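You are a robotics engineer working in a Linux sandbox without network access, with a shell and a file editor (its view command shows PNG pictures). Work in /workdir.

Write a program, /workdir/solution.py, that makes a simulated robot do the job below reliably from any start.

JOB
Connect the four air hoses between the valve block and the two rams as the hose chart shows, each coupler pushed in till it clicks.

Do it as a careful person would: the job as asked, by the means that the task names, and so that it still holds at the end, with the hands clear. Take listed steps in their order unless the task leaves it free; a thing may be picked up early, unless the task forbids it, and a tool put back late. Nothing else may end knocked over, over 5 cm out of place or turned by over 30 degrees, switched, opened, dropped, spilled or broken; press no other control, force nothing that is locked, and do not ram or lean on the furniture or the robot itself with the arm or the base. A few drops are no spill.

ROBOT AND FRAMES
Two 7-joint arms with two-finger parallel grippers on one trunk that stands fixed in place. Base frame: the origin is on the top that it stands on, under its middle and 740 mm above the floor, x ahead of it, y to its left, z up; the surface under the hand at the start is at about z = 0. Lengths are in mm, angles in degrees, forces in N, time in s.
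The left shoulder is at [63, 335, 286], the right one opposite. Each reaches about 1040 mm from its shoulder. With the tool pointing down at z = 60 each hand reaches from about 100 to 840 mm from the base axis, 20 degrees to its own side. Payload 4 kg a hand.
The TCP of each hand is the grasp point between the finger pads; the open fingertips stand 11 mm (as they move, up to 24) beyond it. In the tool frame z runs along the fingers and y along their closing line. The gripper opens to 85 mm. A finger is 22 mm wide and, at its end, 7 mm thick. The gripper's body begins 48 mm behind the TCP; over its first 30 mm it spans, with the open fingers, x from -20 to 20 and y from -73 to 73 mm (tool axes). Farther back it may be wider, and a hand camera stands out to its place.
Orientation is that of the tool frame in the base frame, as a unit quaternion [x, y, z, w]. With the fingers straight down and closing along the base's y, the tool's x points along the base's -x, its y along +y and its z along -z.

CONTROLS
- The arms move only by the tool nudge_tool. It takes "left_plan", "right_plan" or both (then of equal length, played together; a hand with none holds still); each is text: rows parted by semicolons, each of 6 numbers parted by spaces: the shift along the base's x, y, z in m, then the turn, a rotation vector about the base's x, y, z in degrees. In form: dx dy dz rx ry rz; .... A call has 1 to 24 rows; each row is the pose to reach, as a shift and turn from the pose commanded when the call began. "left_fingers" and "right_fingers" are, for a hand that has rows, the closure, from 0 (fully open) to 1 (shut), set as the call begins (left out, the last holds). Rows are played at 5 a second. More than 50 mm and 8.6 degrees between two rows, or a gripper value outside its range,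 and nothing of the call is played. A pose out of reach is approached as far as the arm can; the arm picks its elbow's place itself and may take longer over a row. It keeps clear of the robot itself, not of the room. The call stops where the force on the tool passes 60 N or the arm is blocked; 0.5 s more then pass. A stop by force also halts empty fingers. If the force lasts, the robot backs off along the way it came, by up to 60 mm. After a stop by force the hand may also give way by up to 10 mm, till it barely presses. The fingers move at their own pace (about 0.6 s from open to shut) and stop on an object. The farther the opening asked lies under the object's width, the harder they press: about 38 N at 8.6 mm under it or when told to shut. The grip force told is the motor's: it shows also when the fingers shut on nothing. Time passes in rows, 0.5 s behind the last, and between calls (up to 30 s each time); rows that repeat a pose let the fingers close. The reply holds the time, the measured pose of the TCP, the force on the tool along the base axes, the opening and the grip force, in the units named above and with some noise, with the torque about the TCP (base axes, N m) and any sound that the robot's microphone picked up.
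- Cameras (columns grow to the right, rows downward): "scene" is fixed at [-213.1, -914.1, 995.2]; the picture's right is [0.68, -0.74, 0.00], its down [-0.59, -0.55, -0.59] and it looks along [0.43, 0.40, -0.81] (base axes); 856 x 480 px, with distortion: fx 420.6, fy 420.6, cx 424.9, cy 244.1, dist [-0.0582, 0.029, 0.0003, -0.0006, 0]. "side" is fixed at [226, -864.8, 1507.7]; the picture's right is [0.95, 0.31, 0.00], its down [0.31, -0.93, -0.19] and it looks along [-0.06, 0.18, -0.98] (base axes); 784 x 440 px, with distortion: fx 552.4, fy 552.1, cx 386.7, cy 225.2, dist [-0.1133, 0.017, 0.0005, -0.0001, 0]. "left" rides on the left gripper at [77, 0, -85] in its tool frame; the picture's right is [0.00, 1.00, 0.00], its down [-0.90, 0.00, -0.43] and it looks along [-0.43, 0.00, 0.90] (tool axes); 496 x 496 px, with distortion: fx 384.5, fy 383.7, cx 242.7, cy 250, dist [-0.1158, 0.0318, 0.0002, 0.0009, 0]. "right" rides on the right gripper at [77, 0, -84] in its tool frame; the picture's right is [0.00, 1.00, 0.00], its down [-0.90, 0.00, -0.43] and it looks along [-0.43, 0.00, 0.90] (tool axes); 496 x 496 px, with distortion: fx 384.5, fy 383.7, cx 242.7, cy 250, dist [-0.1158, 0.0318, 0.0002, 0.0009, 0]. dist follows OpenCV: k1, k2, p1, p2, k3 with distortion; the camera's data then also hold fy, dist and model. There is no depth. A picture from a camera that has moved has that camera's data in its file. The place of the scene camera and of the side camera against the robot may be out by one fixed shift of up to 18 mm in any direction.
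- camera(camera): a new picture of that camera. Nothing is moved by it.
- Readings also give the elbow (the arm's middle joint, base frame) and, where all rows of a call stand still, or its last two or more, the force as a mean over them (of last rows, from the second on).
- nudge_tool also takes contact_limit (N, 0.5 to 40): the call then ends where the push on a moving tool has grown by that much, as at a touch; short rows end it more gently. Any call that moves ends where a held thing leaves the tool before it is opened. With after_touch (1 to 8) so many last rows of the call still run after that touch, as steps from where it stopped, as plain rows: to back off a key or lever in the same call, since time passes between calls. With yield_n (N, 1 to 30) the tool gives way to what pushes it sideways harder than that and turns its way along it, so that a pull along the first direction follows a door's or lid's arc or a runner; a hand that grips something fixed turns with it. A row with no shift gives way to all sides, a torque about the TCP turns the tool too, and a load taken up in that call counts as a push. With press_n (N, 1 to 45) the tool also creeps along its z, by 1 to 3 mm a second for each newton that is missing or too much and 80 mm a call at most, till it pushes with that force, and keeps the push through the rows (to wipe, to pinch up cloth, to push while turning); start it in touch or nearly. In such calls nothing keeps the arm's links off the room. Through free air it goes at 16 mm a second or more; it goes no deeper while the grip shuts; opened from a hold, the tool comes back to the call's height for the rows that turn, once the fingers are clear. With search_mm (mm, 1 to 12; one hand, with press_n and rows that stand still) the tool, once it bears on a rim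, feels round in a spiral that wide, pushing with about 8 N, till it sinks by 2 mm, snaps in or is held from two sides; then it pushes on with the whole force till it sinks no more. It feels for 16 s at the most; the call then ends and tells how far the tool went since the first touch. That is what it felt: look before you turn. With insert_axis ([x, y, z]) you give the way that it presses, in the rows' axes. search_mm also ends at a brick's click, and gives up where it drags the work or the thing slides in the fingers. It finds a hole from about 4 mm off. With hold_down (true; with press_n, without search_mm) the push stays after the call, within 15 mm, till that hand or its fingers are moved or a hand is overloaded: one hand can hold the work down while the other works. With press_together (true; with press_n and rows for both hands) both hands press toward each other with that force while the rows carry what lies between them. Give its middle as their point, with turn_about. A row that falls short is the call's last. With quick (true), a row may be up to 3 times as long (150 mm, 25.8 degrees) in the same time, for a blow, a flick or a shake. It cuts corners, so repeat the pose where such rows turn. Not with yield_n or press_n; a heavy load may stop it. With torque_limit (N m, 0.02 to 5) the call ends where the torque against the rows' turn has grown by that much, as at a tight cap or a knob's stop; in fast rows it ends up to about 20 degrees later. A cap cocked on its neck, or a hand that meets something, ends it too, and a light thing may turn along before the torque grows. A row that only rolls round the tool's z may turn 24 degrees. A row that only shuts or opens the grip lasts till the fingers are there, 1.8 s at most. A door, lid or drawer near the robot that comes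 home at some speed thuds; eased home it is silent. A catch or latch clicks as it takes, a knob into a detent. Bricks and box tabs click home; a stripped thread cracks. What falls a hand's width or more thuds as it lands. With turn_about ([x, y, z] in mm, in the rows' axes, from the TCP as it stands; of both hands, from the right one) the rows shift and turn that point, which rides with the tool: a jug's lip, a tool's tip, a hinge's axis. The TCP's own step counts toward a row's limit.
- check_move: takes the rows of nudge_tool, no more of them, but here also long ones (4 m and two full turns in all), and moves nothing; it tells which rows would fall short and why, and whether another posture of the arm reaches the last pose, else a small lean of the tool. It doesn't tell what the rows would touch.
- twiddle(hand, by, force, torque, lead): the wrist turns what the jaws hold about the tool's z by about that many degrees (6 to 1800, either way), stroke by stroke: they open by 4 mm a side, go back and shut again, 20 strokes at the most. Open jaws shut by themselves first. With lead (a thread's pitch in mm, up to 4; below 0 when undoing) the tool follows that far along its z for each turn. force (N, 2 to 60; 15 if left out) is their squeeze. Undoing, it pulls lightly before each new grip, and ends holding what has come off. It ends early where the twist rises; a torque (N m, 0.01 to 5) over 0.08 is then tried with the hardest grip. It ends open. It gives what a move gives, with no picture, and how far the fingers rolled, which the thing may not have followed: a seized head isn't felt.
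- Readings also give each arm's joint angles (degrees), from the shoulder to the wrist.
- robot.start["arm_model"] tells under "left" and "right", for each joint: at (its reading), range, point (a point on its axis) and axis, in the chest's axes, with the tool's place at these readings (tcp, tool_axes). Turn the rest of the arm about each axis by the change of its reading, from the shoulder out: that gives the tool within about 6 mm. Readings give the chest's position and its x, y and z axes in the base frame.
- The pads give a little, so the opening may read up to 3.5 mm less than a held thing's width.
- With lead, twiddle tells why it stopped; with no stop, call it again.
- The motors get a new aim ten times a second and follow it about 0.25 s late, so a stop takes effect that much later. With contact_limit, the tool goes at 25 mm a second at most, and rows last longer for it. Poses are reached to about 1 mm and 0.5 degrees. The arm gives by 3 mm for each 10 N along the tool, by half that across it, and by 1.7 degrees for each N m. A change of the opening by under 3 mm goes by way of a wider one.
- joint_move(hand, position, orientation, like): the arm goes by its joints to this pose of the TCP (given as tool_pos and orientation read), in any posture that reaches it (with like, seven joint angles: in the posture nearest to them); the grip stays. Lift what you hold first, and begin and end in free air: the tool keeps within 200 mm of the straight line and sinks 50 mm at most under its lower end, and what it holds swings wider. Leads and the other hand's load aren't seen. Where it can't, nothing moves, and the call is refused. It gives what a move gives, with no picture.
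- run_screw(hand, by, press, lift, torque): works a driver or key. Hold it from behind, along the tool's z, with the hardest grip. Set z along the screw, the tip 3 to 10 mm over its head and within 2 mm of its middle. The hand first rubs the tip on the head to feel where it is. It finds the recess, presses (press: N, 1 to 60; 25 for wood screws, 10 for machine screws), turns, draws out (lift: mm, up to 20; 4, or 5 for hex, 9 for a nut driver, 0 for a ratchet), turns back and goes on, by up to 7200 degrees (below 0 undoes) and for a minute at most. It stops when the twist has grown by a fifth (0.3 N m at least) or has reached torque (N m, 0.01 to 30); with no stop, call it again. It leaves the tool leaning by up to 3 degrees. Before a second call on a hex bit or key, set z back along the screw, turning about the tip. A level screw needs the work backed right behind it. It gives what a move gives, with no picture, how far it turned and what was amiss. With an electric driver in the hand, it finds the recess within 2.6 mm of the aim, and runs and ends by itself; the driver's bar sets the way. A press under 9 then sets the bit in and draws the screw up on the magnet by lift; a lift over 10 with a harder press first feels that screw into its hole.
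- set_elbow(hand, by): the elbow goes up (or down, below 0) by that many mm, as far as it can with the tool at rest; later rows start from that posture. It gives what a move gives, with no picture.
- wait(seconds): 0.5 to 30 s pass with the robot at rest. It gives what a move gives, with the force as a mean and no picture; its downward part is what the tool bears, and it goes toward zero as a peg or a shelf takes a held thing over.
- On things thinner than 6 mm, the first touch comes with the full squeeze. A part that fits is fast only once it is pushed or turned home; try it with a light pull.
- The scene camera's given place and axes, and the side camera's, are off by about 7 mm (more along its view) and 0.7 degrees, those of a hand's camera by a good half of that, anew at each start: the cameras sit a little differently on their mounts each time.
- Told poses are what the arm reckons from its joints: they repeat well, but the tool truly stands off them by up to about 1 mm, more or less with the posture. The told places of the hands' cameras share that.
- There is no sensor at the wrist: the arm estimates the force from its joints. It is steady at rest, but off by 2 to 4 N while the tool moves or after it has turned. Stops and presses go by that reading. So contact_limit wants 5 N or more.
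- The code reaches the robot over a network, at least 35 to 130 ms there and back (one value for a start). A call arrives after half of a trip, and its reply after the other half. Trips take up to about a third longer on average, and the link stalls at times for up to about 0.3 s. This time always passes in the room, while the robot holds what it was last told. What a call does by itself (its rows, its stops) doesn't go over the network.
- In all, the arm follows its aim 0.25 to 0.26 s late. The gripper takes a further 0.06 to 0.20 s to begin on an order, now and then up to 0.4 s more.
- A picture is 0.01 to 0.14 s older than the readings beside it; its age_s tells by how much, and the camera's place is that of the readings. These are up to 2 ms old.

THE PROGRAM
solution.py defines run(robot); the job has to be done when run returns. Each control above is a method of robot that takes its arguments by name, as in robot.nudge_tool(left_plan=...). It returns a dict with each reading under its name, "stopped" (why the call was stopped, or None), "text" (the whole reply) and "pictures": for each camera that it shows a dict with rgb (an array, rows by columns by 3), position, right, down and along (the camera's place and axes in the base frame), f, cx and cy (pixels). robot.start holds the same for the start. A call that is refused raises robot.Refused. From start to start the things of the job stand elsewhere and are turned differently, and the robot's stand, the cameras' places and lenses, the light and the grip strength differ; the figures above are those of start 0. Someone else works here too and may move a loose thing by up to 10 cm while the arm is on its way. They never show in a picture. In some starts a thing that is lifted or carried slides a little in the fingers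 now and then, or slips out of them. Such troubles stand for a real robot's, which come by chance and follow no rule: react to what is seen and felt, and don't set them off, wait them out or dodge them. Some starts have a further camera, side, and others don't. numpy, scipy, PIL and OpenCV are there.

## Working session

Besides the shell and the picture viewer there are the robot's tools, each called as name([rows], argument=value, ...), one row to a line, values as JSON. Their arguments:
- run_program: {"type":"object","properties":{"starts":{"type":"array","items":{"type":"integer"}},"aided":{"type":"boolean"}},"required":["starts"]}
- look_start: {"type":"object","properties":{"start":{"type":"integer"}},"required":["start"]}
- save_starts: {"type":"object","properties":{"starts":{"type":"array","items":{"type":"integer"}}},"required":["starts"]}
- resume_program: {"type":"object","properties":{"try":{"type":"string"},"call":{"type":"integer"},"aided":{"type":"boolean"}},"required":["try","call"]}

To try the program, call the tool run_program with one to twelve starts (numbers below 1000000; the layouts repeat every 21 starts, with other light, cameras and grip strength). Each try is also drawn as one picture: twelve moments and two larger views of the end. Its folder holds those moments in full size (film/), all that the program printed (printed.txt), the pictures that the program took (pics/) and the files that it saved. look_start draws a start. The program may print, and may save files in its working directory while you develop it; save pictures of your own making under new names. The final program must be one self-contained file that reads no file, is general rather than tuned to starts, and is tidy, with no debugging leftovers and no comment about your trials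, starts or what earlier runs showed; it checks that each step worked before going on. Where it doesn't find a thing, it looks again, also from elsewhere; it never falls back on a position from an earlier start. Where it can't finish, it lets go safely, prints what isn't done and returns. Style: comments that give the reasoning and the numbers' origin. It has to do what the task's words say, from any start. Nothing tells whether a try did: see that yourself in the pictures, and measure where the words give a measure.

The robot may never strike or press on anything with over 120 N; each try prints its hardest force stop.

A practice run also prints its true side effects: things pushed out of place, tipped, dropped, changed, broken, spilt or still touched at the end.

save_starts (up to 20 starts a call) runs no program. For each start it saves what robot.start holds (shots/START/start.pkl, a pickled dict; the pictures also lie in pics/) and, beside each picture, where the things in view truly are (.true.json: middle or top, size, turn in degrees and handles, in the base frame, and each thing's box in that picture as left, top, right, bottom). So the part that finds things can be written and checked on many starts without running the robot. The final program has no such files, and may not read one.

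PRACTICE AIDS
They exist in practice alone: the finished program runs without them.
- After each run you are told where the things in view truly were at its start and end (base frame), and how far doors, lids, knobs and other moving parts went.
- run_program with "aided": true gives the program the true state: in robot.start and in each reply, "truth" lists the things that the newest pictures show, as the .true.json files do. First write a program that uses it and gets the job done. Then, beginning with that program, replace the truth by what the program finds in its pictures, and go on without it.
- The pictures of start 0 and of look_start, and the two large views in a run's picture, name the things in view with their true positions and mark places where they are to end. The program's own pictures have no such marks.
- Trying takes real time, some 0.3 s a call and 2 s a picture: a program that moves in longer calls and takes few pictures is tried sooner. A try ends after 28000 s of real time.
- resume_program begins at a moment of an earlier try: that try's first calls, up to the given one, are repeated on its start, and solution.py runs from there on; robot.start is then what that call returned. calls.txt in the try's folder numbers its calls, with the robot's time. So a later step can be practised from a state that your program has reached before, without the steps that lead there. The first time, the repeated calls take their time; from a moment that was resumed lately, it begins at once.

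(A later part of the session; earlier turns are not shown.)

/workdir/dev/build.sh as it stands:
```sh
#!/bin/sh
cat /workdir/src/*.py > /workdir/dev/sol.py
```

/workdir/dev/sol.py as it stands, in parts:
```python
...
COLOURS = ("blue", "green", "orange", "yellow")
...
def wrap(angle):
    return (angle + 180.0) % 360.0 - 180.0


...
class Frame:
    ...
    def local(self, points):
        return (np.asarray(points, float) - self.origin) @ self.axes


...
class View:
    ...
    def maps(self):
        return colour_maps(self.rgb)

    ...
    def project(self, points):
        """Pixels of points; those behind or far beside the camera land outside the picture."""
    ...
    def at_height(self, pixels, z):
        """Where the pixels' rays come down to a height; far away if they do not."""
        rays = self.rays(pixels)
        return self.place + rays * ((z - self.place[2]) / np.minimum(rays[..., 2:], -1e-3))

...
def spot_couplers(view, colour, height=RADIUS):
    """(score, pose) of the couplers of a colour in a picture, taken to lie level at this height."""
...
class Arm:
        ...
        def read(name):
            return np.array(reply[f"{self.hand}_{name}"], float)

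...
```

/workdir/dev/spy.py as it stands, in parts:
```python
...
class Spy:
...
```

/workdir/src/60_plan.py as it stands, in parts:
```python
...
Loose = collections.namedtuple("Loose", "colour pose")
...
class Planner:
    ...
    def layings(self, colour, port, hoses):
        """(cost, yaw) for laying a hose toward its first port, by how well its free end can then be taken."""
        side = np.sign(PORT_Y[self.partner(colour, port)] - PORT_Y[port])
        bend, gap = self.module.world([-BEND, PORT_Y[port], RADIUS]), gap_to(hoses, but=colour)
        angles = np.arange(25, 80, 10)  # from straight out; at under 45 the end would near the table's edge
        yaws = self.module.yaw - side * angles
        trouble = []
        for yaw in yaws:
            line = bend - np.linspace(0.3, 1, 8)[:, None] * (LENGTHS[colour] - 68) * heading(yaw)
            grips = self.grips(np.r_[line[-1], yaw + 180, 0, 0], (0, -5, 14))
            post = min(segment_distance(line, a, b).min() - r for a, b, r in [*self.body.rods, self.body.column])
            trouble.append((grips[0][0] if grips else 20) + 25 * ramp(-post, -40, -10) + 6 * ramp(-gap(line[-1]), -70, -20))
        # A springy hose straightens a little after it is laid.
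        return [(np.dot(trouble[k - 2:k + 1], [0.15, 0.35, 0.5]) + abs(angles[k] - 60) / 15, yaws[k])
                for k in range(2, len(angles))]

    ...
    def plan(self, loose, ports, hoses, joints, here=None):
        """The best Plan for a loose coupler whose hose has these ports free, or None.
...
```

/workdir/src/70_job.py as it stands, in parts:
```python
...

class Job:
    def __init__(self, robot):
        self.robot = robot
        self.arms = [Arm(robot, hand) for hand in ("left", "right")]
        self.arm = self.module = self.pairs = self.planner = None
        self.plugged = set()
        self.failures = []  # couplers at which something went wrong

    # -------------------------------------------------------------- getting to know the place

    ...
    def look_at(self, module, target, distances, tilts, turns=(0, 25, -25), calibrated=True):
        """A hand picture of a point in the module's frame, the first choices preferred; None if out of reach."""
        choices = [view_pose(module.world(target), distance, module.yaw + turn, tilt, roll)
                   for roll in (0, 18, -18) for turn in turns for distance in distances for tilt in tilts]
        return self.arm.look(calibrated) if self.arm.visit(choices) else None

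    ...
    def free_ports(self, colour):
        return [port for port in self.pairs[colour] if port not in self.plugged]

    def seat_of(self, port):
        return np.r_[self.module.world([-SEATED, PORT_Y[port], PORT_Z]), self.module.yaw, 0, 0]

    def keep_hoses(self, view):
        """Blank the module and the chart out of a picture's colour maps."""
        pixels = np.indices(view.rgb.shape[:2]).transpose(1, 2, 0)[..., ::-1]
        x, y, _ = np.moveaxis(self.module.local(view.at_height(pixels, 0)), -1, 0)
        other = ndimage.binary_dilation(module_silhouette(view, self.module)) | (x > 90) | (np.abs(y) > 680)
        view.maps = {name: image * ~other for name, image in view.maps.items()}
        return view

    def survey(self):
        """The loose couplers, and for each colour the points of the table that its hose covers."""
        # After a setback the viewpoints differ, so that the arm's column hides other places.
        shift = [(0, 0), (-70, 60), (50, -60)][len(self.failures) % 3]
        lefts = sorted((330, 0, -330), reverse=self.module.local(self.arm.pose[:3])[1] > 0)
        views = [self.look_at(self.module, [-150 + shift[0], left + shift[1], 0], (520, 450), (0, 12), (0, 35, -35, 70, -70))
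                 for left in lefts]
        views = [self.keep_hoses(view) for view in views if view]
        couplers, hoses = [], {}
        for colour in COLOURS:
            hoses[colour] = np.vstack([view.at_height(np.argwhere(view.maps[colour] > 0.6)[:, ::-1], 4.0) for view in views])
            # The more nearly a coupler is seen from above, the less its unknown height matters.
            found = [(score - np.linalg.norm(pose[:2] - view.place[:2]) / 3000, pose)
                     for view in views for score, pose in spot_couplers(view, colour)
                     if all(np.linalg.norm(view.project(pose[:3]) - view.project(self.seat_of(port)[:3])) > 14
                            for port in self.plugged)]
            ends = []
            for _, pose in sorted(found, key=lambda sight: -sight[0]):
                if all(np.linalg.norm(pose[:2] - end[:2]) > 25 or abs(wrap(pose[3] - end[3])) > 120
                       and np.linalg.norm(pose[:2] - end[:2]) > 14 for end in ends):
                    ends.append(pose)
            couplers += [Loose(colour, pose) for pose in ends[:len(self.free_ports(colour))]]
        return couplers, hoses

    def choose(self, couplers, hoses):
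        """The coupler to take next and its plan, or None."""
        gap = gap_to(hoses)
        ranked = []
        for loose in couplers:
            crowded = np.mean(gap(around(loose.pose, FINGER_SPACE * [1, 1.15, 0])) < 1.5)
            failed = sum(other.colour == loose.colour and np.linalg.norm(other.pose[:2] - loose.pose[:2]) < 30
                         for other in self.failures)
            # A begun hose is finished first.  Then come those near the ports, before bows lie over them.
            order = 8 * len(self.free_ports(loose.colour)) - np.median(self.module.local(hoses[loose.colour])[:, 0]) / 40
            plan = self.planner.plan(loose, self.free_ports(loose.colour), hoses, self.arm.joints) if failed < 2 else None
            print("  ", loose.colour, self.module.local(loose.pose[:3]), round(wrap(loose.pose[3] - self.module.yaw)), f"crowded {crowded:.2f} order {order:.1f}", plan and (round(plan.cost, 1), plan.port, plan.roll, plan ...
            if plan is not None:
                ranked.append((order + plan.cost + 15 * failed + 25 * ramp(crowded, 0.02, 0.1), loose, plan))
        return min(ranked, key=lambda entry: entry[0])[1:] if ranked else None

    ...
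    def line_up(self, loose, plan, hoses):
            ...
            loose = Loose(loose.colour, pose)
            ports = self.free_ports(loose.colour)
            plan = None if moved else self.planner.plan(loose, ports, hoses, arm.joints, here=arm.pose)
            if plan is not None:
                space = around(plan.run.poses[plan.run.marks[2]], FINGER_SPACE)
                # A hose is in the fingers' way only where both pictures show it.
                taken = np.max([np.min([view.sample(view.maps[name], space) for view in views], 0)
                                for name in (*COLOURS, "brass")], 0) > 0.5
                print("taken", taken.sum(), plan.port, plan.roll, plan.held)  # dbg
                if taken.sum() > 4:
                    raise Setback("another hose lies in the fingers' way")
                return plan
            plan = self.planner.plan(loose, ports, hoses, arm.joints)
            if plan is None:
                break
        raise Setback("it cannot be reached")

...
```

```bash
cd /workdir; cat > solution.py <<'EOF'
import sys; sys.path.insert(0,'/workdir/dev')
import contextlib, traceback
import sol
from spy import Spy
def run(robot):
    with open('log.txt', 'w', buffering=1) as f, contextlib.redirect_stdout(f):
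        try:
            sol.run(Spy(robot))
        except Exception:
            traceback.print_exc(file=f)
    print(''.join(l for l in open('log.txt') if not l.startswith('  '))[-600:])
EOF
sh dev/build.sh; python3 -c "import sys; sys.path.insert(0,'dev'); import sol"; cat dev/rp.py dev/grid.py; ls runs/011_start0 runs/011_start0/film | head -40
```

```text
import json,glob,cv2,pickle,numpy as np
def pic(f):
    j=json.load(open(f[:-4]+'.json')); j['rgb']=cv2.imread(f)[:,:,::-1].copy(); return j
def pics(run): return [f for f in sorted(glob.glob(f'/workdir/runs/{run}/pics/*.png'),key=lambda f:int(f.split('/')[-1].split('_')[0])) if '/000_' not in f]
def truths(run): return [pickle.load(open(f,'rb')) for f in sorted(glob.glob(f'/workdir/runs/{run}/truth_*.pkl'))]
import cv2,sys,numpy as np
def grid(ims,out,n=3,scale=1,labels=None):
    ims=[cv2.imread(i) if isinstance(i,str) else i for i in ims]
    ims=[cv2.resize(i,None,fx=scale,fy=scale,interpolation=cv2.INTER_CUBIC if scale>1 else cv2.INTER_AREA) for i in ims]
    if labels:
        for i,l in zip(ims,labels): cv2.putText(i,str(l),(5,18),0,0.55,(0,0,255),2)
    H=max(i.shape[0] for i in ims); W=max(i.shape[1] for i in ims)
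    ims=[cv2.copyMakeBorder(i,0,H-i.shape[0],0,W-i.shape[1],0) for i in ims]
    n=min(n,len(ims))
    while len(ims)%n: ims.append(ims[0]*0)
    cv2.imwrite(out,np.vstack([np.hstack(ims[i:i+n]) for i in range(0,len(ims),n)]))
if __name__=='__main__':
    fs=sys.argv[4:]
    grid(fs,sys.argv[1],int(sys.argv[2]),float(sys.argv[3]),[f.split('/')[-1][:-4] for f in fs])
runs/011_start0:
calls.txt
film
film.png
pics
printed.txt
solution.py
truth_005.pkl
truth_007.pkl
truth_009.pkl
truth_011.pkl
truth_013.pkl
truth_015.pkl
truth_017.pkl
truth_019.pkl
truth_021.pkl

runs/011_start0/film:
00_0s.png
01_24s.png
02_24s.png
03_31s.png
04_39s.png
05_44s.png
06_44s.png
07_51s.png
08_57s.png
09_72s.png
10_72s.png
11_75s.png
```

run_program(starts=[0], aided=true)

```text
start 0: the program ran to its end; ended at 550 s after 248 calls; force stops 0; side effects: none; picture: runs/012_start0/film.png
truly, at the start (base frame, mm): blue air hose middle [224.0, -239.0, 7.0]; blue coupler middle [229.0, -57.0, 8.0], turned 2.0 degrees; blue coupler middle [179.0, -415.0, 8.0], turned 176.0 degrees; orange air hose middle [292.0, -769.0, 4.0]; orange coupler middle [299.0, -575.0, 8.0], turned -3.0 degrees; orange coupler middle [272.0, -961.0, 8.0], turned 175.0 degrees; green air hose middle [89.0, -711.0, 4.0]; green coupler middle [35.0, -504.0, 8.0], turned 14.0 degrees; green coupler middle [130.0, -920.0, 8.0], turned -168.0 degrees; yellow air hose middle [222.0, -393.0, 4.0]; yellow coupler middle [200.0, -201.0, 8.0], turned 4.0 degrees; yellow coupler middle [233.0, -587.0, 8.0], turned -177.0 degrees; hose chart middle [499.0, -531.0, 183.0], turned -93.0 degrees; star cookie middle [435.0, 75.0, 14.0], turned -60.0 degrees; star cookie middle [325.0, 60.0, 14.0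], turned 9.0 degrees; star cookie middle [430.0, 215.0, 14.0], turned -37.0 degrees
truly, at the end (base frame, mm): blue air hose middle [210.0, -443.0, 27.0]; blue coupler middle [309.0, -402.0, 40.0], turned 7.0 degrees; blue coupler middle [308.0, -483.0, 40.0], turned -92.0 degrees; orange air hose middle [211.0, -612.0, 28.0]; orange coupler middle [308.0, -698.0, 40.0], turned -96.0 degrees; orange coupler middle [309.0, -528.0, 40.0], turned -92.0 degrees; green air hose middle [212.0, -445.0, 32.0]; green coupler middle [308.0, -572.0, 40.0], turned -90.0 degrees; green coupler middle [306.0, -318.0, 40.0], turned -90.0 degrees; yellow air hose middle [211.0, -700.0, 23.0]; yellow coupler middle [309.0, -782.0, 40.0], turned -91.0 degrees; yellow coupler middle [307.0, -618.0, 39.0], turned -101.0 degrees; hose chart middle [499.0, -531.0, 183.0], turned -93.0 degrees
542.3    8.   230.9    0.     0. ]
taken 0 4 0 [-0.  -0.  -2.   0.4  5.   5. ]
held [-0.  -0.  -2.   0.4  5.   5. ] -> [ 0.6  0.  -2.   0.3  4.5  0. ] 0.038733634779781534
pull 5.3130904206375 7.699660249995243 heard: snap
green hose: connected to valve 3
no coupler can be taken
measured [ -43.9 -634.1    8.   205.9   -0.     0. ] guess [ -46.  -635.3    8.   206.5    0.     0. ]
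taken 0 6 0 [ 0.  0.  0. -0. -0.  0.]
held [ 0.  0.  0. -0. -0.  0.] -> [ 0.1  0.   0.1 -0.   1.5  0. ] 0.034347584662603785
pull 5.285579154303961 8.999503461536019 heard: snap
orange hose: connected to nozzle ram A
```

View /workdir/runs/012_start0/film.png

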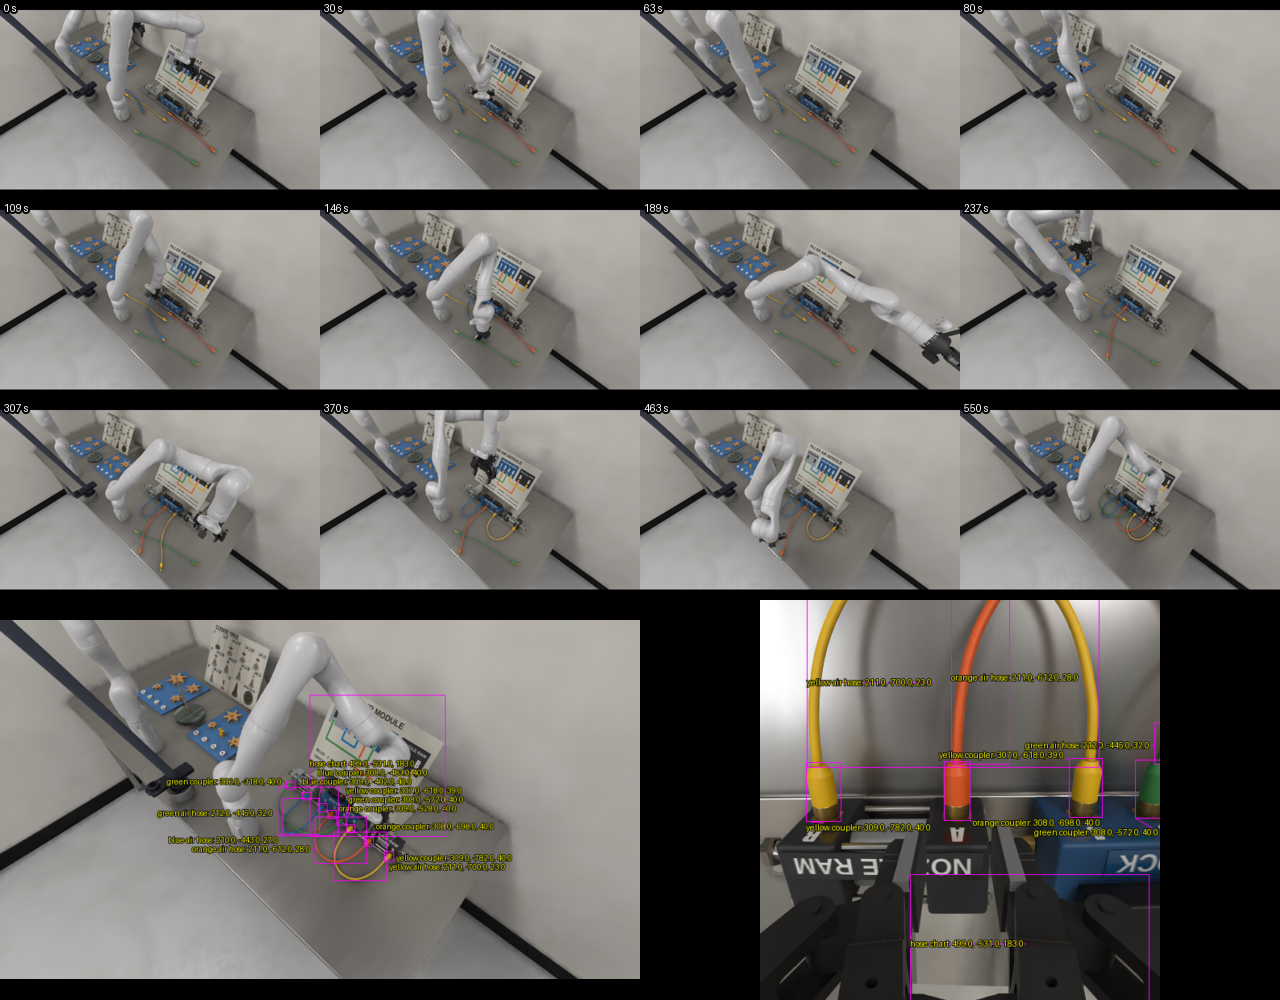

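```bash
cd /workdir; grep -v '^  #' runs/012_start0/log.txt | cut -c1-220; tail -1 runs/012_start0/log.txt; grep '#24[0-9]' runs/012_start0/log.txt | cut -c1-200
```

```text
module 0.7806250787981323 (array([ 317. , -550.8,    0. ]), 1.2000000000000002)
[ 319.5 -549.6    0. ] 0.007485567777503937 [-0.7  5.7 -0.4 -0.1  0.2 -0.4] [(0, 6, 1.0), (0, 7, 0.5), (2, 2, 0.3), (2, 3, 0.1), (2, 4, 0.3), (2, 5, 0.1), (3, 1, 0.6), (3, 2, 0.1), (3, 3, 0.1), (3, 4, 0.2), (3, 5, 0.3), 
   blue [-137.4  145.1    8. ] -109 crowded 0.00 order 17.3 (np.float64(26.9), None, 0, array([ 0. , -0. , -6.4,  0. , 40. , -0. ]))
   blue [-90.8 486.3   8. ] 91 crowded 0.00 order 17.3 (np.float64(8.3), 1, np.int64(9), array([ 0.,  0.,  0., -0., -0.,  0.]))
   green [-191.7 -361.6    8. ] -77 crowded 0.00 order 21.5 (np.float64(13.3), 0, np.int64(-25), array([ 0.,  0.,  0., -0., -0.,  0.]))
   green [-282.8   37.1    8. ] 103 crowded 0.00 order 21.5 (np.float64(43.1), 4, np.int64(0), array([ -1.9,  -0. ,  -1.4,  -0. , -14. ,   0. ]))
   orange [ -47.  -403.7    8. ] -94 crowded 0.00 order 16.6 (np.float64(9.3), 3, np.int64(0), array([ 0.,  0.,  0., -0., -0.,  0.]))
   orange [-21.7 -33.9   8. ] 87 crowded 0.00 order 16.6 None
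   yellow [-86.5 -31.6   8. ] -84 crowded 0.00 order 18.3 (np.float64(8.3), 5, np.int64(0), array([ 0.,  0.,  0., -0., -0.,  0.]))
   yellow [-118.5  342.5    8. ] 89 crowded 0.00 order 18.3 None
measured [229.4 -65.5   8.   91.   -0.    0. ] guess [228.6 -63.3   8.   91.1   0.    0. ]
taken 0 1 9 [ 0.  0.  0. -0. -0.  0.]
held [ 0.  0.  0. -0. -0.  0.] -> [-0.6  0.  -0.   0.   1.8  0. ] 0.04145310744207631
pull 5.007455942077252 9.600574768405925 heard: snap
blue hose: connected to dose ram B
   blue [-202.  -111.2    8. ] -97 crowded 0.00 order 9.3 (np.float64(3.4), 2, np.int64(0), array([ 0.,  0.,  0., -0., -0.,  0.]))
   green [-191.8 -361.7    8. ] -76 crowded 0.00 order 21.5 (np.float64(12.6), 0, np.int64(41), array([-1. ,  0. , -0.5,  0. , -7. ,  0. ]))
   green [-282.8   37.3    8. ] 102 crowded 0.00 order 21.5 (np.float64(43.0), 4, np.int64(0), array([ -1.9,   0. ,  -1.4,  -0. , -14. ,   0. ]))
   orange [ -47.2 -403.8    8. ] -95 crowded 0.00 order 16.6 (np.float64(9.3), 3, np.int64(0), array([ 0.,  0.,  0., -0., -0.,  0.]))
   orange [-21.6 -33.9   8. ] 87 crowded 0.00 order 16.6 None
   yellow [-85.6 -31.    8. ] -82 crowded 0.00 order 18.3 (np.float64(8.1), 5, np.int64(0), array([ 0.,  0.,  0., -0., -0.,  0.]))
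   yellow [-117.6  343.2    8. ] 92 crowded 0.00 order 18.3 None
measured [ 117.1 -659.     8.   263.3   -0.     0. ] guess [ 117.5 -660.8    8.   262.9    0.     0. ]
taken 0 2 0 [ 0.  0.  0. -0. -0.  0.]
held [ 0.  0.  0. -0. -0.  0.] -> [ 1.4  0.1  0.  -0.   0.7  0. ] 0.029728756789592303
pull 5.699353617203173 8.400261223918289 heard: snap
blue hose: connected to valve 1
   green [-192.  -361.7    8. ] -79 crowded 0.00 order 21.5 (np.float64(13.5), 0, np.int64(-25), array([ 0.,  0.,  0., -0., -0.,  0.]))
   green [-283.3   37.6    8. ] 104 crowded 0.00 order 21.5 (np.float64(43.1), 4, np.int64(0), array([ -1.9,   0. ,  -1.4,  -0. , -14. ,   0. ]))
   orange [ -47.1 -403.6    8. ] -94 crowded 0.00 order 16.6 (np.float64(9.2), 3, np.int64(0), array([ 0.,  0.,  0., -0., -0.,  0.]))
   orange [-21.9 -33.5   8. ] 86 crowded 0.00 order 16.6 None
   yellow [-85.8 -30.5   8. ] -80 crowded 0.00 order 18.3 (np.float64(7.8), 5, np.int64(0), array([ 0.,  0.,  0., -0., -0.,  0.]))
   yellow [-118.   342.8    8. ] 92 crowded 0.00 order 18.3 None
measured [ 272.2 -951.9    8.   266.3   -0.     0. ] guess [ 272.4 -953.2    8.   265.8    0.     0. ]
taken 0 3 0 [ 0.  0.  0. -0. -0.  0.]
held [ 0.  0.  0. -0. -0.  0.] -> [ 1.5  0.   0.1 -0.   1.7  0. ] 0.03740145228628729
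pull 6.0432745501266245 8.799986860116695 heard: snap
orange hose: connected to valve 2
   green [-283.3   37.2    8. ] 105 crowded 0.00 order 21.5 (np.float64(29.1), None, 0, array([ -2.6,  -0. ,  -1.9,  -0. , -20. ,   0. ]))
   green [-192.4 -361.6    8. ] -76 crowded 0.00 order 21.5 (np.float64(15.5), 0, np.int64(41), array([-1. , -0. , -0.5,  0. , -7. ,  0. ]))
   yellow [-118.8  342.8    8. ] 90 crowded 0.00 order 18.4 None
   yellow [-85.2 -32.1   8. ] -81 crowded 0.00 order 18.4 (np.float64(8.0), 5, np.int64(0), array([ 0.,  0.,  0., -0., -0.,  0.]))
measured [ 233.  -577.7    8.   275.6   -0.     0. ] guess [ 234.2 -581.7    8.   279.     0.     0. ]
taken 0 5 0 [ 0.  0.  0. -0. -0.  0.]
held [ 0.  0.  0. -0. -0.  0.] -> [ 0.3  0.1 -0.  -0.   0.7  0. ] 0.054925530894482794
pull 5.310981211158005 8.999856210606081 heard: snap
yellow hose: connected to valve 4
   green [-192.9 -361.6    8. ] -76 crowded 0.00 order 21.5 (np.float64(19.3), 0, np.int64(41), array([-1. ,  0. , -0.5, -0. , -7. ,  0. ]))
   green [-283.1   40.5    8. ] 104 crowded 0.00 order 21.5 (np.float64(45.9), 4, np.int64(0), array([ -1.9,   0. ,  -3.2,  -1.2, -14.1,   4.9]))
   yellow [-343.2 -225.5    8. ] -143 crowded 0.00 order 13.2 (np.float64(3.5), 7, np.int64(0), array([ 0.,  0.,  0., -0., -0.,  0.]))
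measured [ -20.5 -772.4    8.   217.5   -0.     0. ] guess [ -23.7 -775.1    8.   217.5    0.     0. ]
taken 0 7 0 [ 0.  0.  0. -0. -0.  0.]
held [ 0.  0.  0. -0. -0.  0.] -> [ 0.5  0.  -0.  -0.1 -0.1  0. ] 0.0464340760988893
pull 6.2602678631553985 10.099960719461196 heard: snap
yellow hose: connected to nozzle ram B
   green [-192.6 -361.7    8. ] -76 crowded 0.00 order 21.5 (np.float64(16.6), 0, np.int64(41), array([-1. , -0. , -0.5, -0. , -7. ,  0. ]))
   green [-284.    36.3    8. ] 104 crowded 0.00 order 21.5 (np.float64(44.0), 4, np.int64(0), array([ -1.9,   0. ,  -1.4,  -0. , -14. ,   0. ]))
measured [ 126.8 -911.3    8.   282.9   -0.     0. ] guess [ 126.9 -911.3    8.   283.7    0.     0. ]
taken 0 0 41 [-1.  -0.  -0.5  0.  -7.   0. ]
held [-1.  -0.  -0.5  0.  -7.   0. ] -> [-0.3  0.  -0.5  0.  -6.9  0. ] 0.054051318106436576
pull 3.4600272774005245 7.400509463279795 heard: snap
green hose: connected to dose ram A
   green [-331.4    7.4    8. ] -129 crowded 0.00 order 12.2 (np.float64(6.2), 4, np.int64(0), array([ 0. ,  0. , -2. ,  0.4,  5. ,  5. ]))
measured [ -12.  -541.8    8.   229.5   -0.     0. ] guess [ -11.9 -542.3    8.   230.9    0.     0. ]
taken 0 4 0 [-0.  -0.  -2.   0.4  5.   5. ]
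held [-0.  -0.  -2.   0.4  5.   5. ] -> [ 0.6  0.  -2.   0.3  4.5  0. ] 0.038733634779781534
pull 5.3130904206375 7.699660249995243 heard: snap
green hose: connected to valve 3
no coupler can be taken
   orange [-365.5  -85.7    8. ] -153 crowded 0.00 order 13.3 (np.float64(2.8), 6, np.int64(0), array([ 0.,  0.,  0., -0., -0.,  0.]))
measured [ -43.9 -634.1    8.   205.9   -0.     0. ] guess [ -46.  -635.3    8.   206.5    0.     0. ]
taken 0 6 0 [ 0.  0.  0. -0. -0.  0.]
held [ 0.  0.  0. -0. -0.  0.] -> [ 0.1  0.   0.1 -0.   1.5  0. ] 0.034347584662603785
pull 5.285579154303961 8.999503461536019 heard: snap
orange hose: connected to nozzle ram A
orange hose: connected to nozzle ram A
  #240 joint r t=539 real=6.6/952 p=[ 114.9 -693.   113.9] F=[-3.2 -1.2  1.9] w=16.0 q=[-47  30  48 118 149 -45  59] dq=1  
  #241 joint r t=542 real=6.2/958 p=[ 266.3 -696.2  116.7] F=[-2.9  0.5  1.6] w=16.0 q=[-32  34  43 109 150 -49  90] dq=1  
  #242 camera right 1.2s
  #243 nudge r t=543 real=4.0/964 p=[ 278.6 -696.9   56.7] F=[-3.7  2.2  3.1] w=16.0 q=[-33  41  38 109 145 -42  91] dq=0  
  #244 nudge r t=545 real=4.5/968 p=[ 301.  -697.8   57.6] F=[-15.6  -1.7   3. ] w=15.7 q=[-30  43  39 106 146 -45  87] dq=0  heard: snap
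  #245 nudge r t=546 real=2.5/971 p=[ 299.9 -697.7   57. ] F=[ 9.  -3.8 -2. ] w=15.7 q=[-31  42  38 107 145 -43  89] dq=0  
  #246 nudge r t=547 real=1.1/972 p=[ 300.  -697.6   57.2] F=[-1.7 -2.   1. ] w=15.7 q=[-31  42  38 107 145 -44  88] dq=0  
  #247 nudge r t=549 real=1.5/973 p=[ 300.8 -697.3   57.2] F=[ 0.  -0.1  0.1] w=27.5 q=[-31  42  38 107 145 -44  88] dq=0  
  #248 nudge r t=550 real=1.2/974 p=[ 302.2 -697.1  127.5] F=[ 2.  -3.3  0. ] w=27.5 q=[-27  35  44 103 152 -54  83] dq=0  
```

```bash
cd /workdir; awk '/^measured \[ 272.2/,/connected to valve 2/' runs/012_start0/log.txt | cut -c1-170; awk '/^measured \[ 233. /,/connected to valve 4/' runs/012_start0/log.txt | cut -c1-170; sed -n 1,30p runs/012_start0/log.txt | cut -c1-150
```

```text
measured [ 272.2 -951.9    8.   266.3   -0.     0. ] guess [ 272.4 -953.2    8.   265.8    0.     0. ]
taken 0 3 0 [ 0.  0.  0. -0. -0.  0.]
  #88 nudge r t=199 real=2.7/324 p=[ 271.9 -951.8  109.9] F=[-0.9  0.5 -1.1] w=27.2 q=[-60  60  32  50 152 -76  -9] dq=0  
  #89 nudge r t=200 real=2.2/326 p=[ 272.8 -951.6   44.6] F=[ 0.4  1.9 -1.3] w=27.2 q=[-60  64  29  53 152 -69  -8] dq=0  
  #90 nudge r t=202 real=1.4/328 p=[ 272.4 -951.7   25. ] F=[ 0.4 -0.7  2. ] w=27.2 q=[-60  65  29  54 152 -67  -8] dq=0  
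  #91 nudge r t=203 real=1.8/330 p=[ 272.4 -951.6   24.6] F=[ 0.  -0.5  1.6] w=15.7 q=[-60  65  29  54 152 -67  -8] dq=0  
  #92 nudge r t=205 real=2.7/332 p=[ 272.4 -951.9  110.1] F=[ 1.7 -0.5 -0.6] w=15.7 q=[-60  60  32  50 152 -76  -9] dq=0  
  #93 joint r t=207 real=5.2/337 p=[ 206.7 -858.1  299.9] F=[ 1.6 -1.5 -1.9] w=15.7 q=[-50  40  52  62 150 -91   1] dq=1  
  #94 joint r t=208 real=3.2/341 p=[ 136.3 -761.9  384.4] F=[ 1.7 -2.5  1.5] w=15.7 q=[-39  26  69  73 156 -96   9] dq=2  
  #95 joint r t=210 real=5.4/346 p=[  81.5 -690.   383.8] F=[ 1.8 -3.2  1.1] w=15.7 q=[-22  20  91  87 160 -93  39] dq=4  
  #96 joint r t=217 real=17.8/364 p=[  94.6 -676.8  369.5] F=[-1.4 -1.8  3.5] w=15.7 q=[-15  14  88  92 166 -88 149] dq=5  
  #97 joint r t=219 real=6.6/370 p=[ 201.9 -569.6  224.1] F=[-0.8 -3.1  3. ] w=15.7 q=[ 21  18 100 123 160 -62 134] dq=6  
  #98 joint r t=222 real=11.7/382 p=[ 266.3 -526.6  117.1] F=[ 0.6 -1.4  1.6] w=15.7 q=[  7  26  67 133 143 -42  87] dq=3  
  #99 camera right 1.8s
held [ 0.  0.  0. -0. -0.  0.] -> [ 1.5  0.   0.1 -0.   1.7  0. ] 0.03740145228628729
  #100 nudge r t=224 real=4.0/388 p=[ 276.9 -526.5   56.2] F=[ 0.1 -0.3  1.9] w=15.7 q=[ -2  36  53 134 129 -35  96] dq=0  
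  #101 nudge r t=226 real=5.3/393 p=[ 300.1 -527.4   56.3] F=[-19.1  -0.7   0.6] w=15.7 q=[  0  38  54 130 131 -39  90] dq=0  heard: snap
  #102 nudge r t=227 real=3.9/397 p=[ 299.4 -527.6   55.6] F=[ 8.8 -0.1 -7. ] w=15.7 q=[ -1  37  53 131 130 -37  92] dq=0  
pull 6.0432745501266245 8.799986860116695 heard: snap
  #103 nudge r t=228 real=2.4/400 p=[ 299.4 -527.5   55.8] F=[-1.5  0.2 -3.8] w=15.7 q=[  0  38  54 131 130 -38  92] dq=0  
  #104 nudge r t=229 real=2.1/402 p=[ 299.5 -527.    56.9] F=[-0.5  0.4 -0.6] w=27.2 q=[  0  37  54 131 130 -38  92] dq=0  
  #105 nudge r t=231 real=1.4/403 p=[ 301.1 -527.5  127.2] F=[-1.1  0.8 -1.2] w=27.2 q=[ 10  29  67 126 145 -48  79] dq=0  
orange hose: connected to valve 2
measured [ 233.  -577.7    8.   275.6   -0.     0. ] guess [ 234.2 -581.7    8.   279.     0.     0. ]
taken 0 5 0 [ 0.  0.  0. -0. -0.  0.]
  #117 nudge r t=267 real=2.4/457 p=[ 232.9 -577.5  109.8] F=[ 0.6 -1.3 -1.4] w=27.2 q=[-13  25  56 130 146 -40   9] dq=0  
  #118 nudge r t=268 real=0.8/458 p=[ 233.1 -577.8   45.1] F=[ 1.9  2.5 -1. ] w=27.2 q=[-25  34  42 134 130 -29  23] dq=0  
  #119 nudge r t=270 real=1.5/459 p=[ 233.2 -577.7   24.9] F=[-0.7 -1.8  0.6] w=27.2 q=[-29  37  36 134 124 -25  28] dq=0  
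  #120 nudge r t=271 real=2.4/462 p=[ 233.2 -577.7   24.8] F=[-0.8 -1.8  0. ] w=15.7 q=[-29  37  36 134 124 -25  28] dq=0  
  #121 nudge r t=273 real=3.9/465 p=[ 232.  -577.4  109.9] F=[-0.8 -1.6 -4.3] w=15.7 q=[-13  25  56 130 146 -40   9] dq=0  
  #122 joint r t=275 real=7.1/473 p=[ 223.4 -577.6  224.2] F=[-2.4 -2.8 -2. ] w=15.7 q=[ 17  20  94 120 157 -63   4] dq=5  
  #123 joint r t=277 real=7.4/480 p=[ 209. -577.  384.] F=[ 1.9 -3.5 -3.8] w=15.7 q=[ 25  25 120  97 159 -96  11] dq=6  
  #124 joint r t=282 real=8.9/489 p=[  81.8 -779.8  383.7] F=[-0.8 -2.  -1.9] w=15.7 q=[-49  27  66  71 156 -97  32] dq=2  
  #125 joint r t=288 real=13.4/502 p=[  94.6 -767.   369.7] F=[-2.8 -4.1  3.8] w=15.7 q=[-48  23  58  76 161 -92 149] dq=3  
  #126 joint r t=290 real=6.2/508 p=[ 202.5 -659.2  224.2] F=[-4.1 -3.2  2.7] w=15.7 q=[-14  22  71 110 157 -64 139] dq=4  
  #127 joint r t=294 real=8.9/517 p=[ 266.1 -617.3  116.4] F=[-3.1 -4.1  3.8] w=15.7 q=[-13  31  57 121 143 -47  94] dq=2  
  #128 camera right 1.1s
held [ 0.  0.  0. -0. -0.  0.] -> [ 0.3  0.1 -0.  -0.   0.7  0. ] 0.054925530894482794
  #129 nudge r t=295 real=4.1/523 p=[ 278.1 -617.2   56.6] F=[-2.1 -2.   2.7] w=15.7 q=[-18  39  49 122 134 -40  99] dq=0  
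  #130 nudge r t=297 real=4.6/528 p=[ 301.1 -617.1   56.9] F=[-17.7  -0.3   1.3] w=15.7 q=[-15  41  49 119 135 -42  93] dq=0  heard: snap
  #131 nudge r t=299 real=3.5/531 p=[ 299.6 -617.6   56.2] F=[ 9.  -1.1 -5.1] w=15.7 q=[-16  40  48 120 134 -41  96] dq=0  
pull 5.310981211158005 8.999856210606081 heard: snap
  #132 nudge r t=299 real=1.5/533 p=[ 299.7 -617.5   56.4] F=[-1.9 -2.  -3.3] w=15.7 q=[-16  40  49 120 135 -41  95] dq=0  
  #133 nudge r t=301 real=1.8/534 p=[ 300.7 -617.3   57.4] F=[-1.1  0.4 -1.8] w=27.5 q=[-16  40  48 120 134 -42  95] dq=0  
  #134 nudge r t=302 real=1.3/536 p=[ 300.6 -617.1  127.3] F=[ 0.1 -0.2 -3.8] w=27.5 q=[ -9  33  58 116 144 -51  87] dq=0  
yellow hose: connected to valve 4
  #1 nudge l t=2 real=1.8/2 p=[542.  -12.7 405.6] F=[0.4 0.  0. ] w=85.1 q=[ 35  48  -1  14   1 118 145] dq=0  left hand out of reach, approached as f
  #2 nudge r t=3 real=1.2/3 p=[ 400.9 -583.5  436.3] F=[ 1.3  1.2 -2.3] w=85.1 q=[ -22   16   23   65   -6  100 -137] dq=0  
  #3 joint l t=11 real=7.6/15 p=[332.8 429.5 466.4] F=[ 0.1  2.3 -1.1] w=85.1 q=[ 36  -6  50  81   4 103 150] dq=2  
  #4 joint r t=13 real=2.6/18 p=[ 286.4 -534.   505.2] F=[ 0.6 -2.9 -0.3] w=85.1 q=[  -3   -6   39   75   -2  103 -140] dq=3  
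  #5 camera right 1.1s
module 0.7806250787981323 (array([ 317. , -550.8,    0. ]), 1.2000000000000002)
  #6 joint r t=18 real=4.4/24 p=[ 314.3 -745.4  175.9] F=[ 1.6 -1.1 -1.2] w=85.1 q=[-45  34  30  90 -27  65 -65] dq=1  
  #7 camera right 1.7s
  #8 joint r t=23 real=3.9/29 p=[ 321.5 -612.6  177. ] F=[ 1.2 -1.4 -1.1] w=85.1 q=[ -21   19   35  114  -16   48 -149] dq=2  
  #9 camera right 1.9s
  #10 joint r t=27 real=2.4/34 p=[ 297.5 -551.5  175.5] F=[ 2.7 -2.2  1.2] w=85.1 q=[ -25    8   32  129  -26   40 -102] dq=1  
  #11 camera right 1.2s
  #12 joint r t=30 real=2.4/37 p=[ 290.3 -508.9  173.2] F=[ 3.  -2.1 -1. ] w=85.1 q=[-35  10  27 129 -32  49 -59] dq=1  
  #13 camera right 1.7s
  #14 joint r t=35 real=4.9/44 p=[ 260.6 -395.9  213. ] F=[ 2.2 -3.  -0.8] w=85.1 q=[ -28  -12   17  140  -22   49 -152] dq=3  
  #15 camera right 1.6s
[ 319.5 -549.6    0. ] 0.007485567777503937 [-0.7  5.7 -0.4 -0.1  0.2 -0.4] [(0, 6, 1.0), (0, 7, 0.5), (2, 2, 0.3), (2, 3, 0.1), (2, 4, 0.3), (2, 5, 0
  #16 nudge r t=38 real=1.4/49 p=[ 260.6 -395.9  212.9] F=[ 2.2 -2.9 -0.8] w=85.1 q=[ -28  -12   17  140  -22   49 -152] dq=0  
  #17 joint r t=41 real=3.1/52 p=[ 150.1 -232.5  350.2] F=[ 2.6 -1.  -2.2] w=85.1 q=[ -22  -31  -30  115  -13   96 -149] dq=2  
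  #18 camera right 1.7s
  #19 joint r t=43 real=1.6/55 p=[ 220.1 -549.6  417. ] F=[ 2.2 -2.1 -0.5] w=85.1 q=[ -42    2    0   86   11  103 -136] dq=1  
  #20 camera right 1.1s
  #21 joint r t=46 real=3.4/60 p=[ 219.5 -880.   347.3] F=[ 1.3 -0.7  0.7] w=85.1 q=[ -65   44    4   36   13  106 -109] dq=4  
  #22 camera right 1.7s
   blue [-137.4  145.1    8. ] -109 crowded 0.00 order 17.3 (np.float64(26.9), None, 0, array([ 0. , -0. , -6.4,  0. , 40. , -0. ]))
   blue [-90.8 486.3   8. ] 91 crowded 0.00 order 17.3 (np.float64(8.3), 1, np.int64(9), array([ 0.,  0.,  0., -0., -0.,  0.]))
   green [-191.7 -361.6    8. ] -77 crowded 0.00 order 21.5 (np.float64(13.3), 0, np.int64(-25), array([ 0.,  0.,  0., -0., -0.,  0.]))
   green [-282.8   37.1    8. ] 103 crowded 0.00 order 21.5 (np.float64(43.1), 4, np.int64(0), array([ -1.9,  -0. ,  -1.4,  -0. , -14. ,   0. ]))
   orange [ -47.  -403.7    8. ] -94 crowded 0.00 order 16.6 (np.float64(9.3), 3, np.int64(0), array([ 0.,  0.,  0., -0., -0.,  0.]))
   orange [-21.7 -33.9   8. ] 87 crowded 0.00 order 16.6 None
```

```bash
cd /workdir; python3 - <<'EOF'
import re
p='src/70_job.py'; s=open(p).read()
a=s.index('    def survey(self):'); b=s.index('    def choose(self')
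s=s[:a]+'''    def survey(self):
        """The loose couplers, and for each colour the points of the table that its hose covers."""
        sights, hoses = [], {colour: np.zeros((0, 3)) for colour in COLOURS}
        # The further rounds look behind the arm's column, over the table's edge and close to the module.
        for x, lefts in ((-190, (330, 0, -330)), (-290, (440, 150, -150, -440)), (-70, (420, 140, -140, -420))):
            for left in sorted(lefts, reverse=self.module.local(self.arm.pose[:3])[1] > 0):
                view = self.look_at(self.module, [x, left, 0], (520, 450), (0, 12), (0, 35, -35, 70, -70))
                if view is None:
                    continue
                self.keep_hoses(view)
                seats = view.project(np.reshape([self.seat_of(port)[:3] for port in self.plugged], (-1, 3)))
                for colour in COLOURS:
                    pixels = np.argwhere(view.maps[colour] > 0.6)[:, ::-1]
                    hoses[colour] = np.vstack([hoses[colour], view.at_height(pixels, 4.0)])
                    # The more nearly a coupler is seen from above, the less its unknown height matters.
                    sights += [(np.linalg.norm(pose[:2] - view.place[:2]) / 3000 - score, Loose(colour, pose))
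                               for score, pose in spot_couplers(view, colour)
                               if (np.linalg.norm(seats - view.project(pose[:3]), axis=1) > 14).all()]
            couplers = []
            for _, loose in sorted(sights, key=lambda sight: sight[0]):
                others = [other.pose for other in couplers if other.colour == loose.colour]
                if len(others) < len(self.free_ports(loose.colour)) and not any(same_place(loose.pose, o) for o in others):
                    couplers.append(loose)
            if len(couplers) + len(self.plugged) == 8:
                break
        return couplers, hoses

'''+s[b:]
s=s.replace('''class Job:
    def __init__''','''def same_place(a, b):
    """Whether two sightings are of one coupler; two that point opposite ways may lie side by side."""
    return np.linalg.norm(a[:2] - b[:2]) < (14 if abs(wrap(a[3] - b[3])) > 120 else 25)


class Job:
    def __init__''')
s=s.replace('''print("taken", taken.sum(), plan.port, plan.roll, plan.held)  # dbg''','''print("taken", taken.sum(), plan.port, plan.roll, plan.held, "way yaws", np.round(wrap(plan.run.poses[plan.run.marks][:, 3] - self.module.yaw)))  # dbg''')
open(p,'w').write(s)
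p='src/60_plan.py'; s=open(p).read()
s=s.replace('''        angles = np.arange(25, 80, 10)  # from straight out; at under 45 the end would near the table's edge''','''        angles = np.arange(35, 90, 10)  # from straight out; at under 30 the end would near the table's edge''')
s=s.replace('''        # A springy hose straightens a little after it is laid.
        return [(np.dot(trouble[k - 2:k + 1], [0.15, 0.35, 0.5]) + abs(angles[k] - 60) / 15, yaws[k])''','''        # The springy hose straightens by 10 to 20 degrees as the hand turns to the port.
        return [(np.dot(trouble[k - 2:k + 1], [0.35, 0.45, 0.2]) + abs(angles[k] - 70) / 10, yaws[k])''')
open(p,'w').write(s)
EOF
sh dev/build.sh; python3 -c "import sys; sys.path.insert(0,'dev'); import sol"
```

```text
(no output)
```

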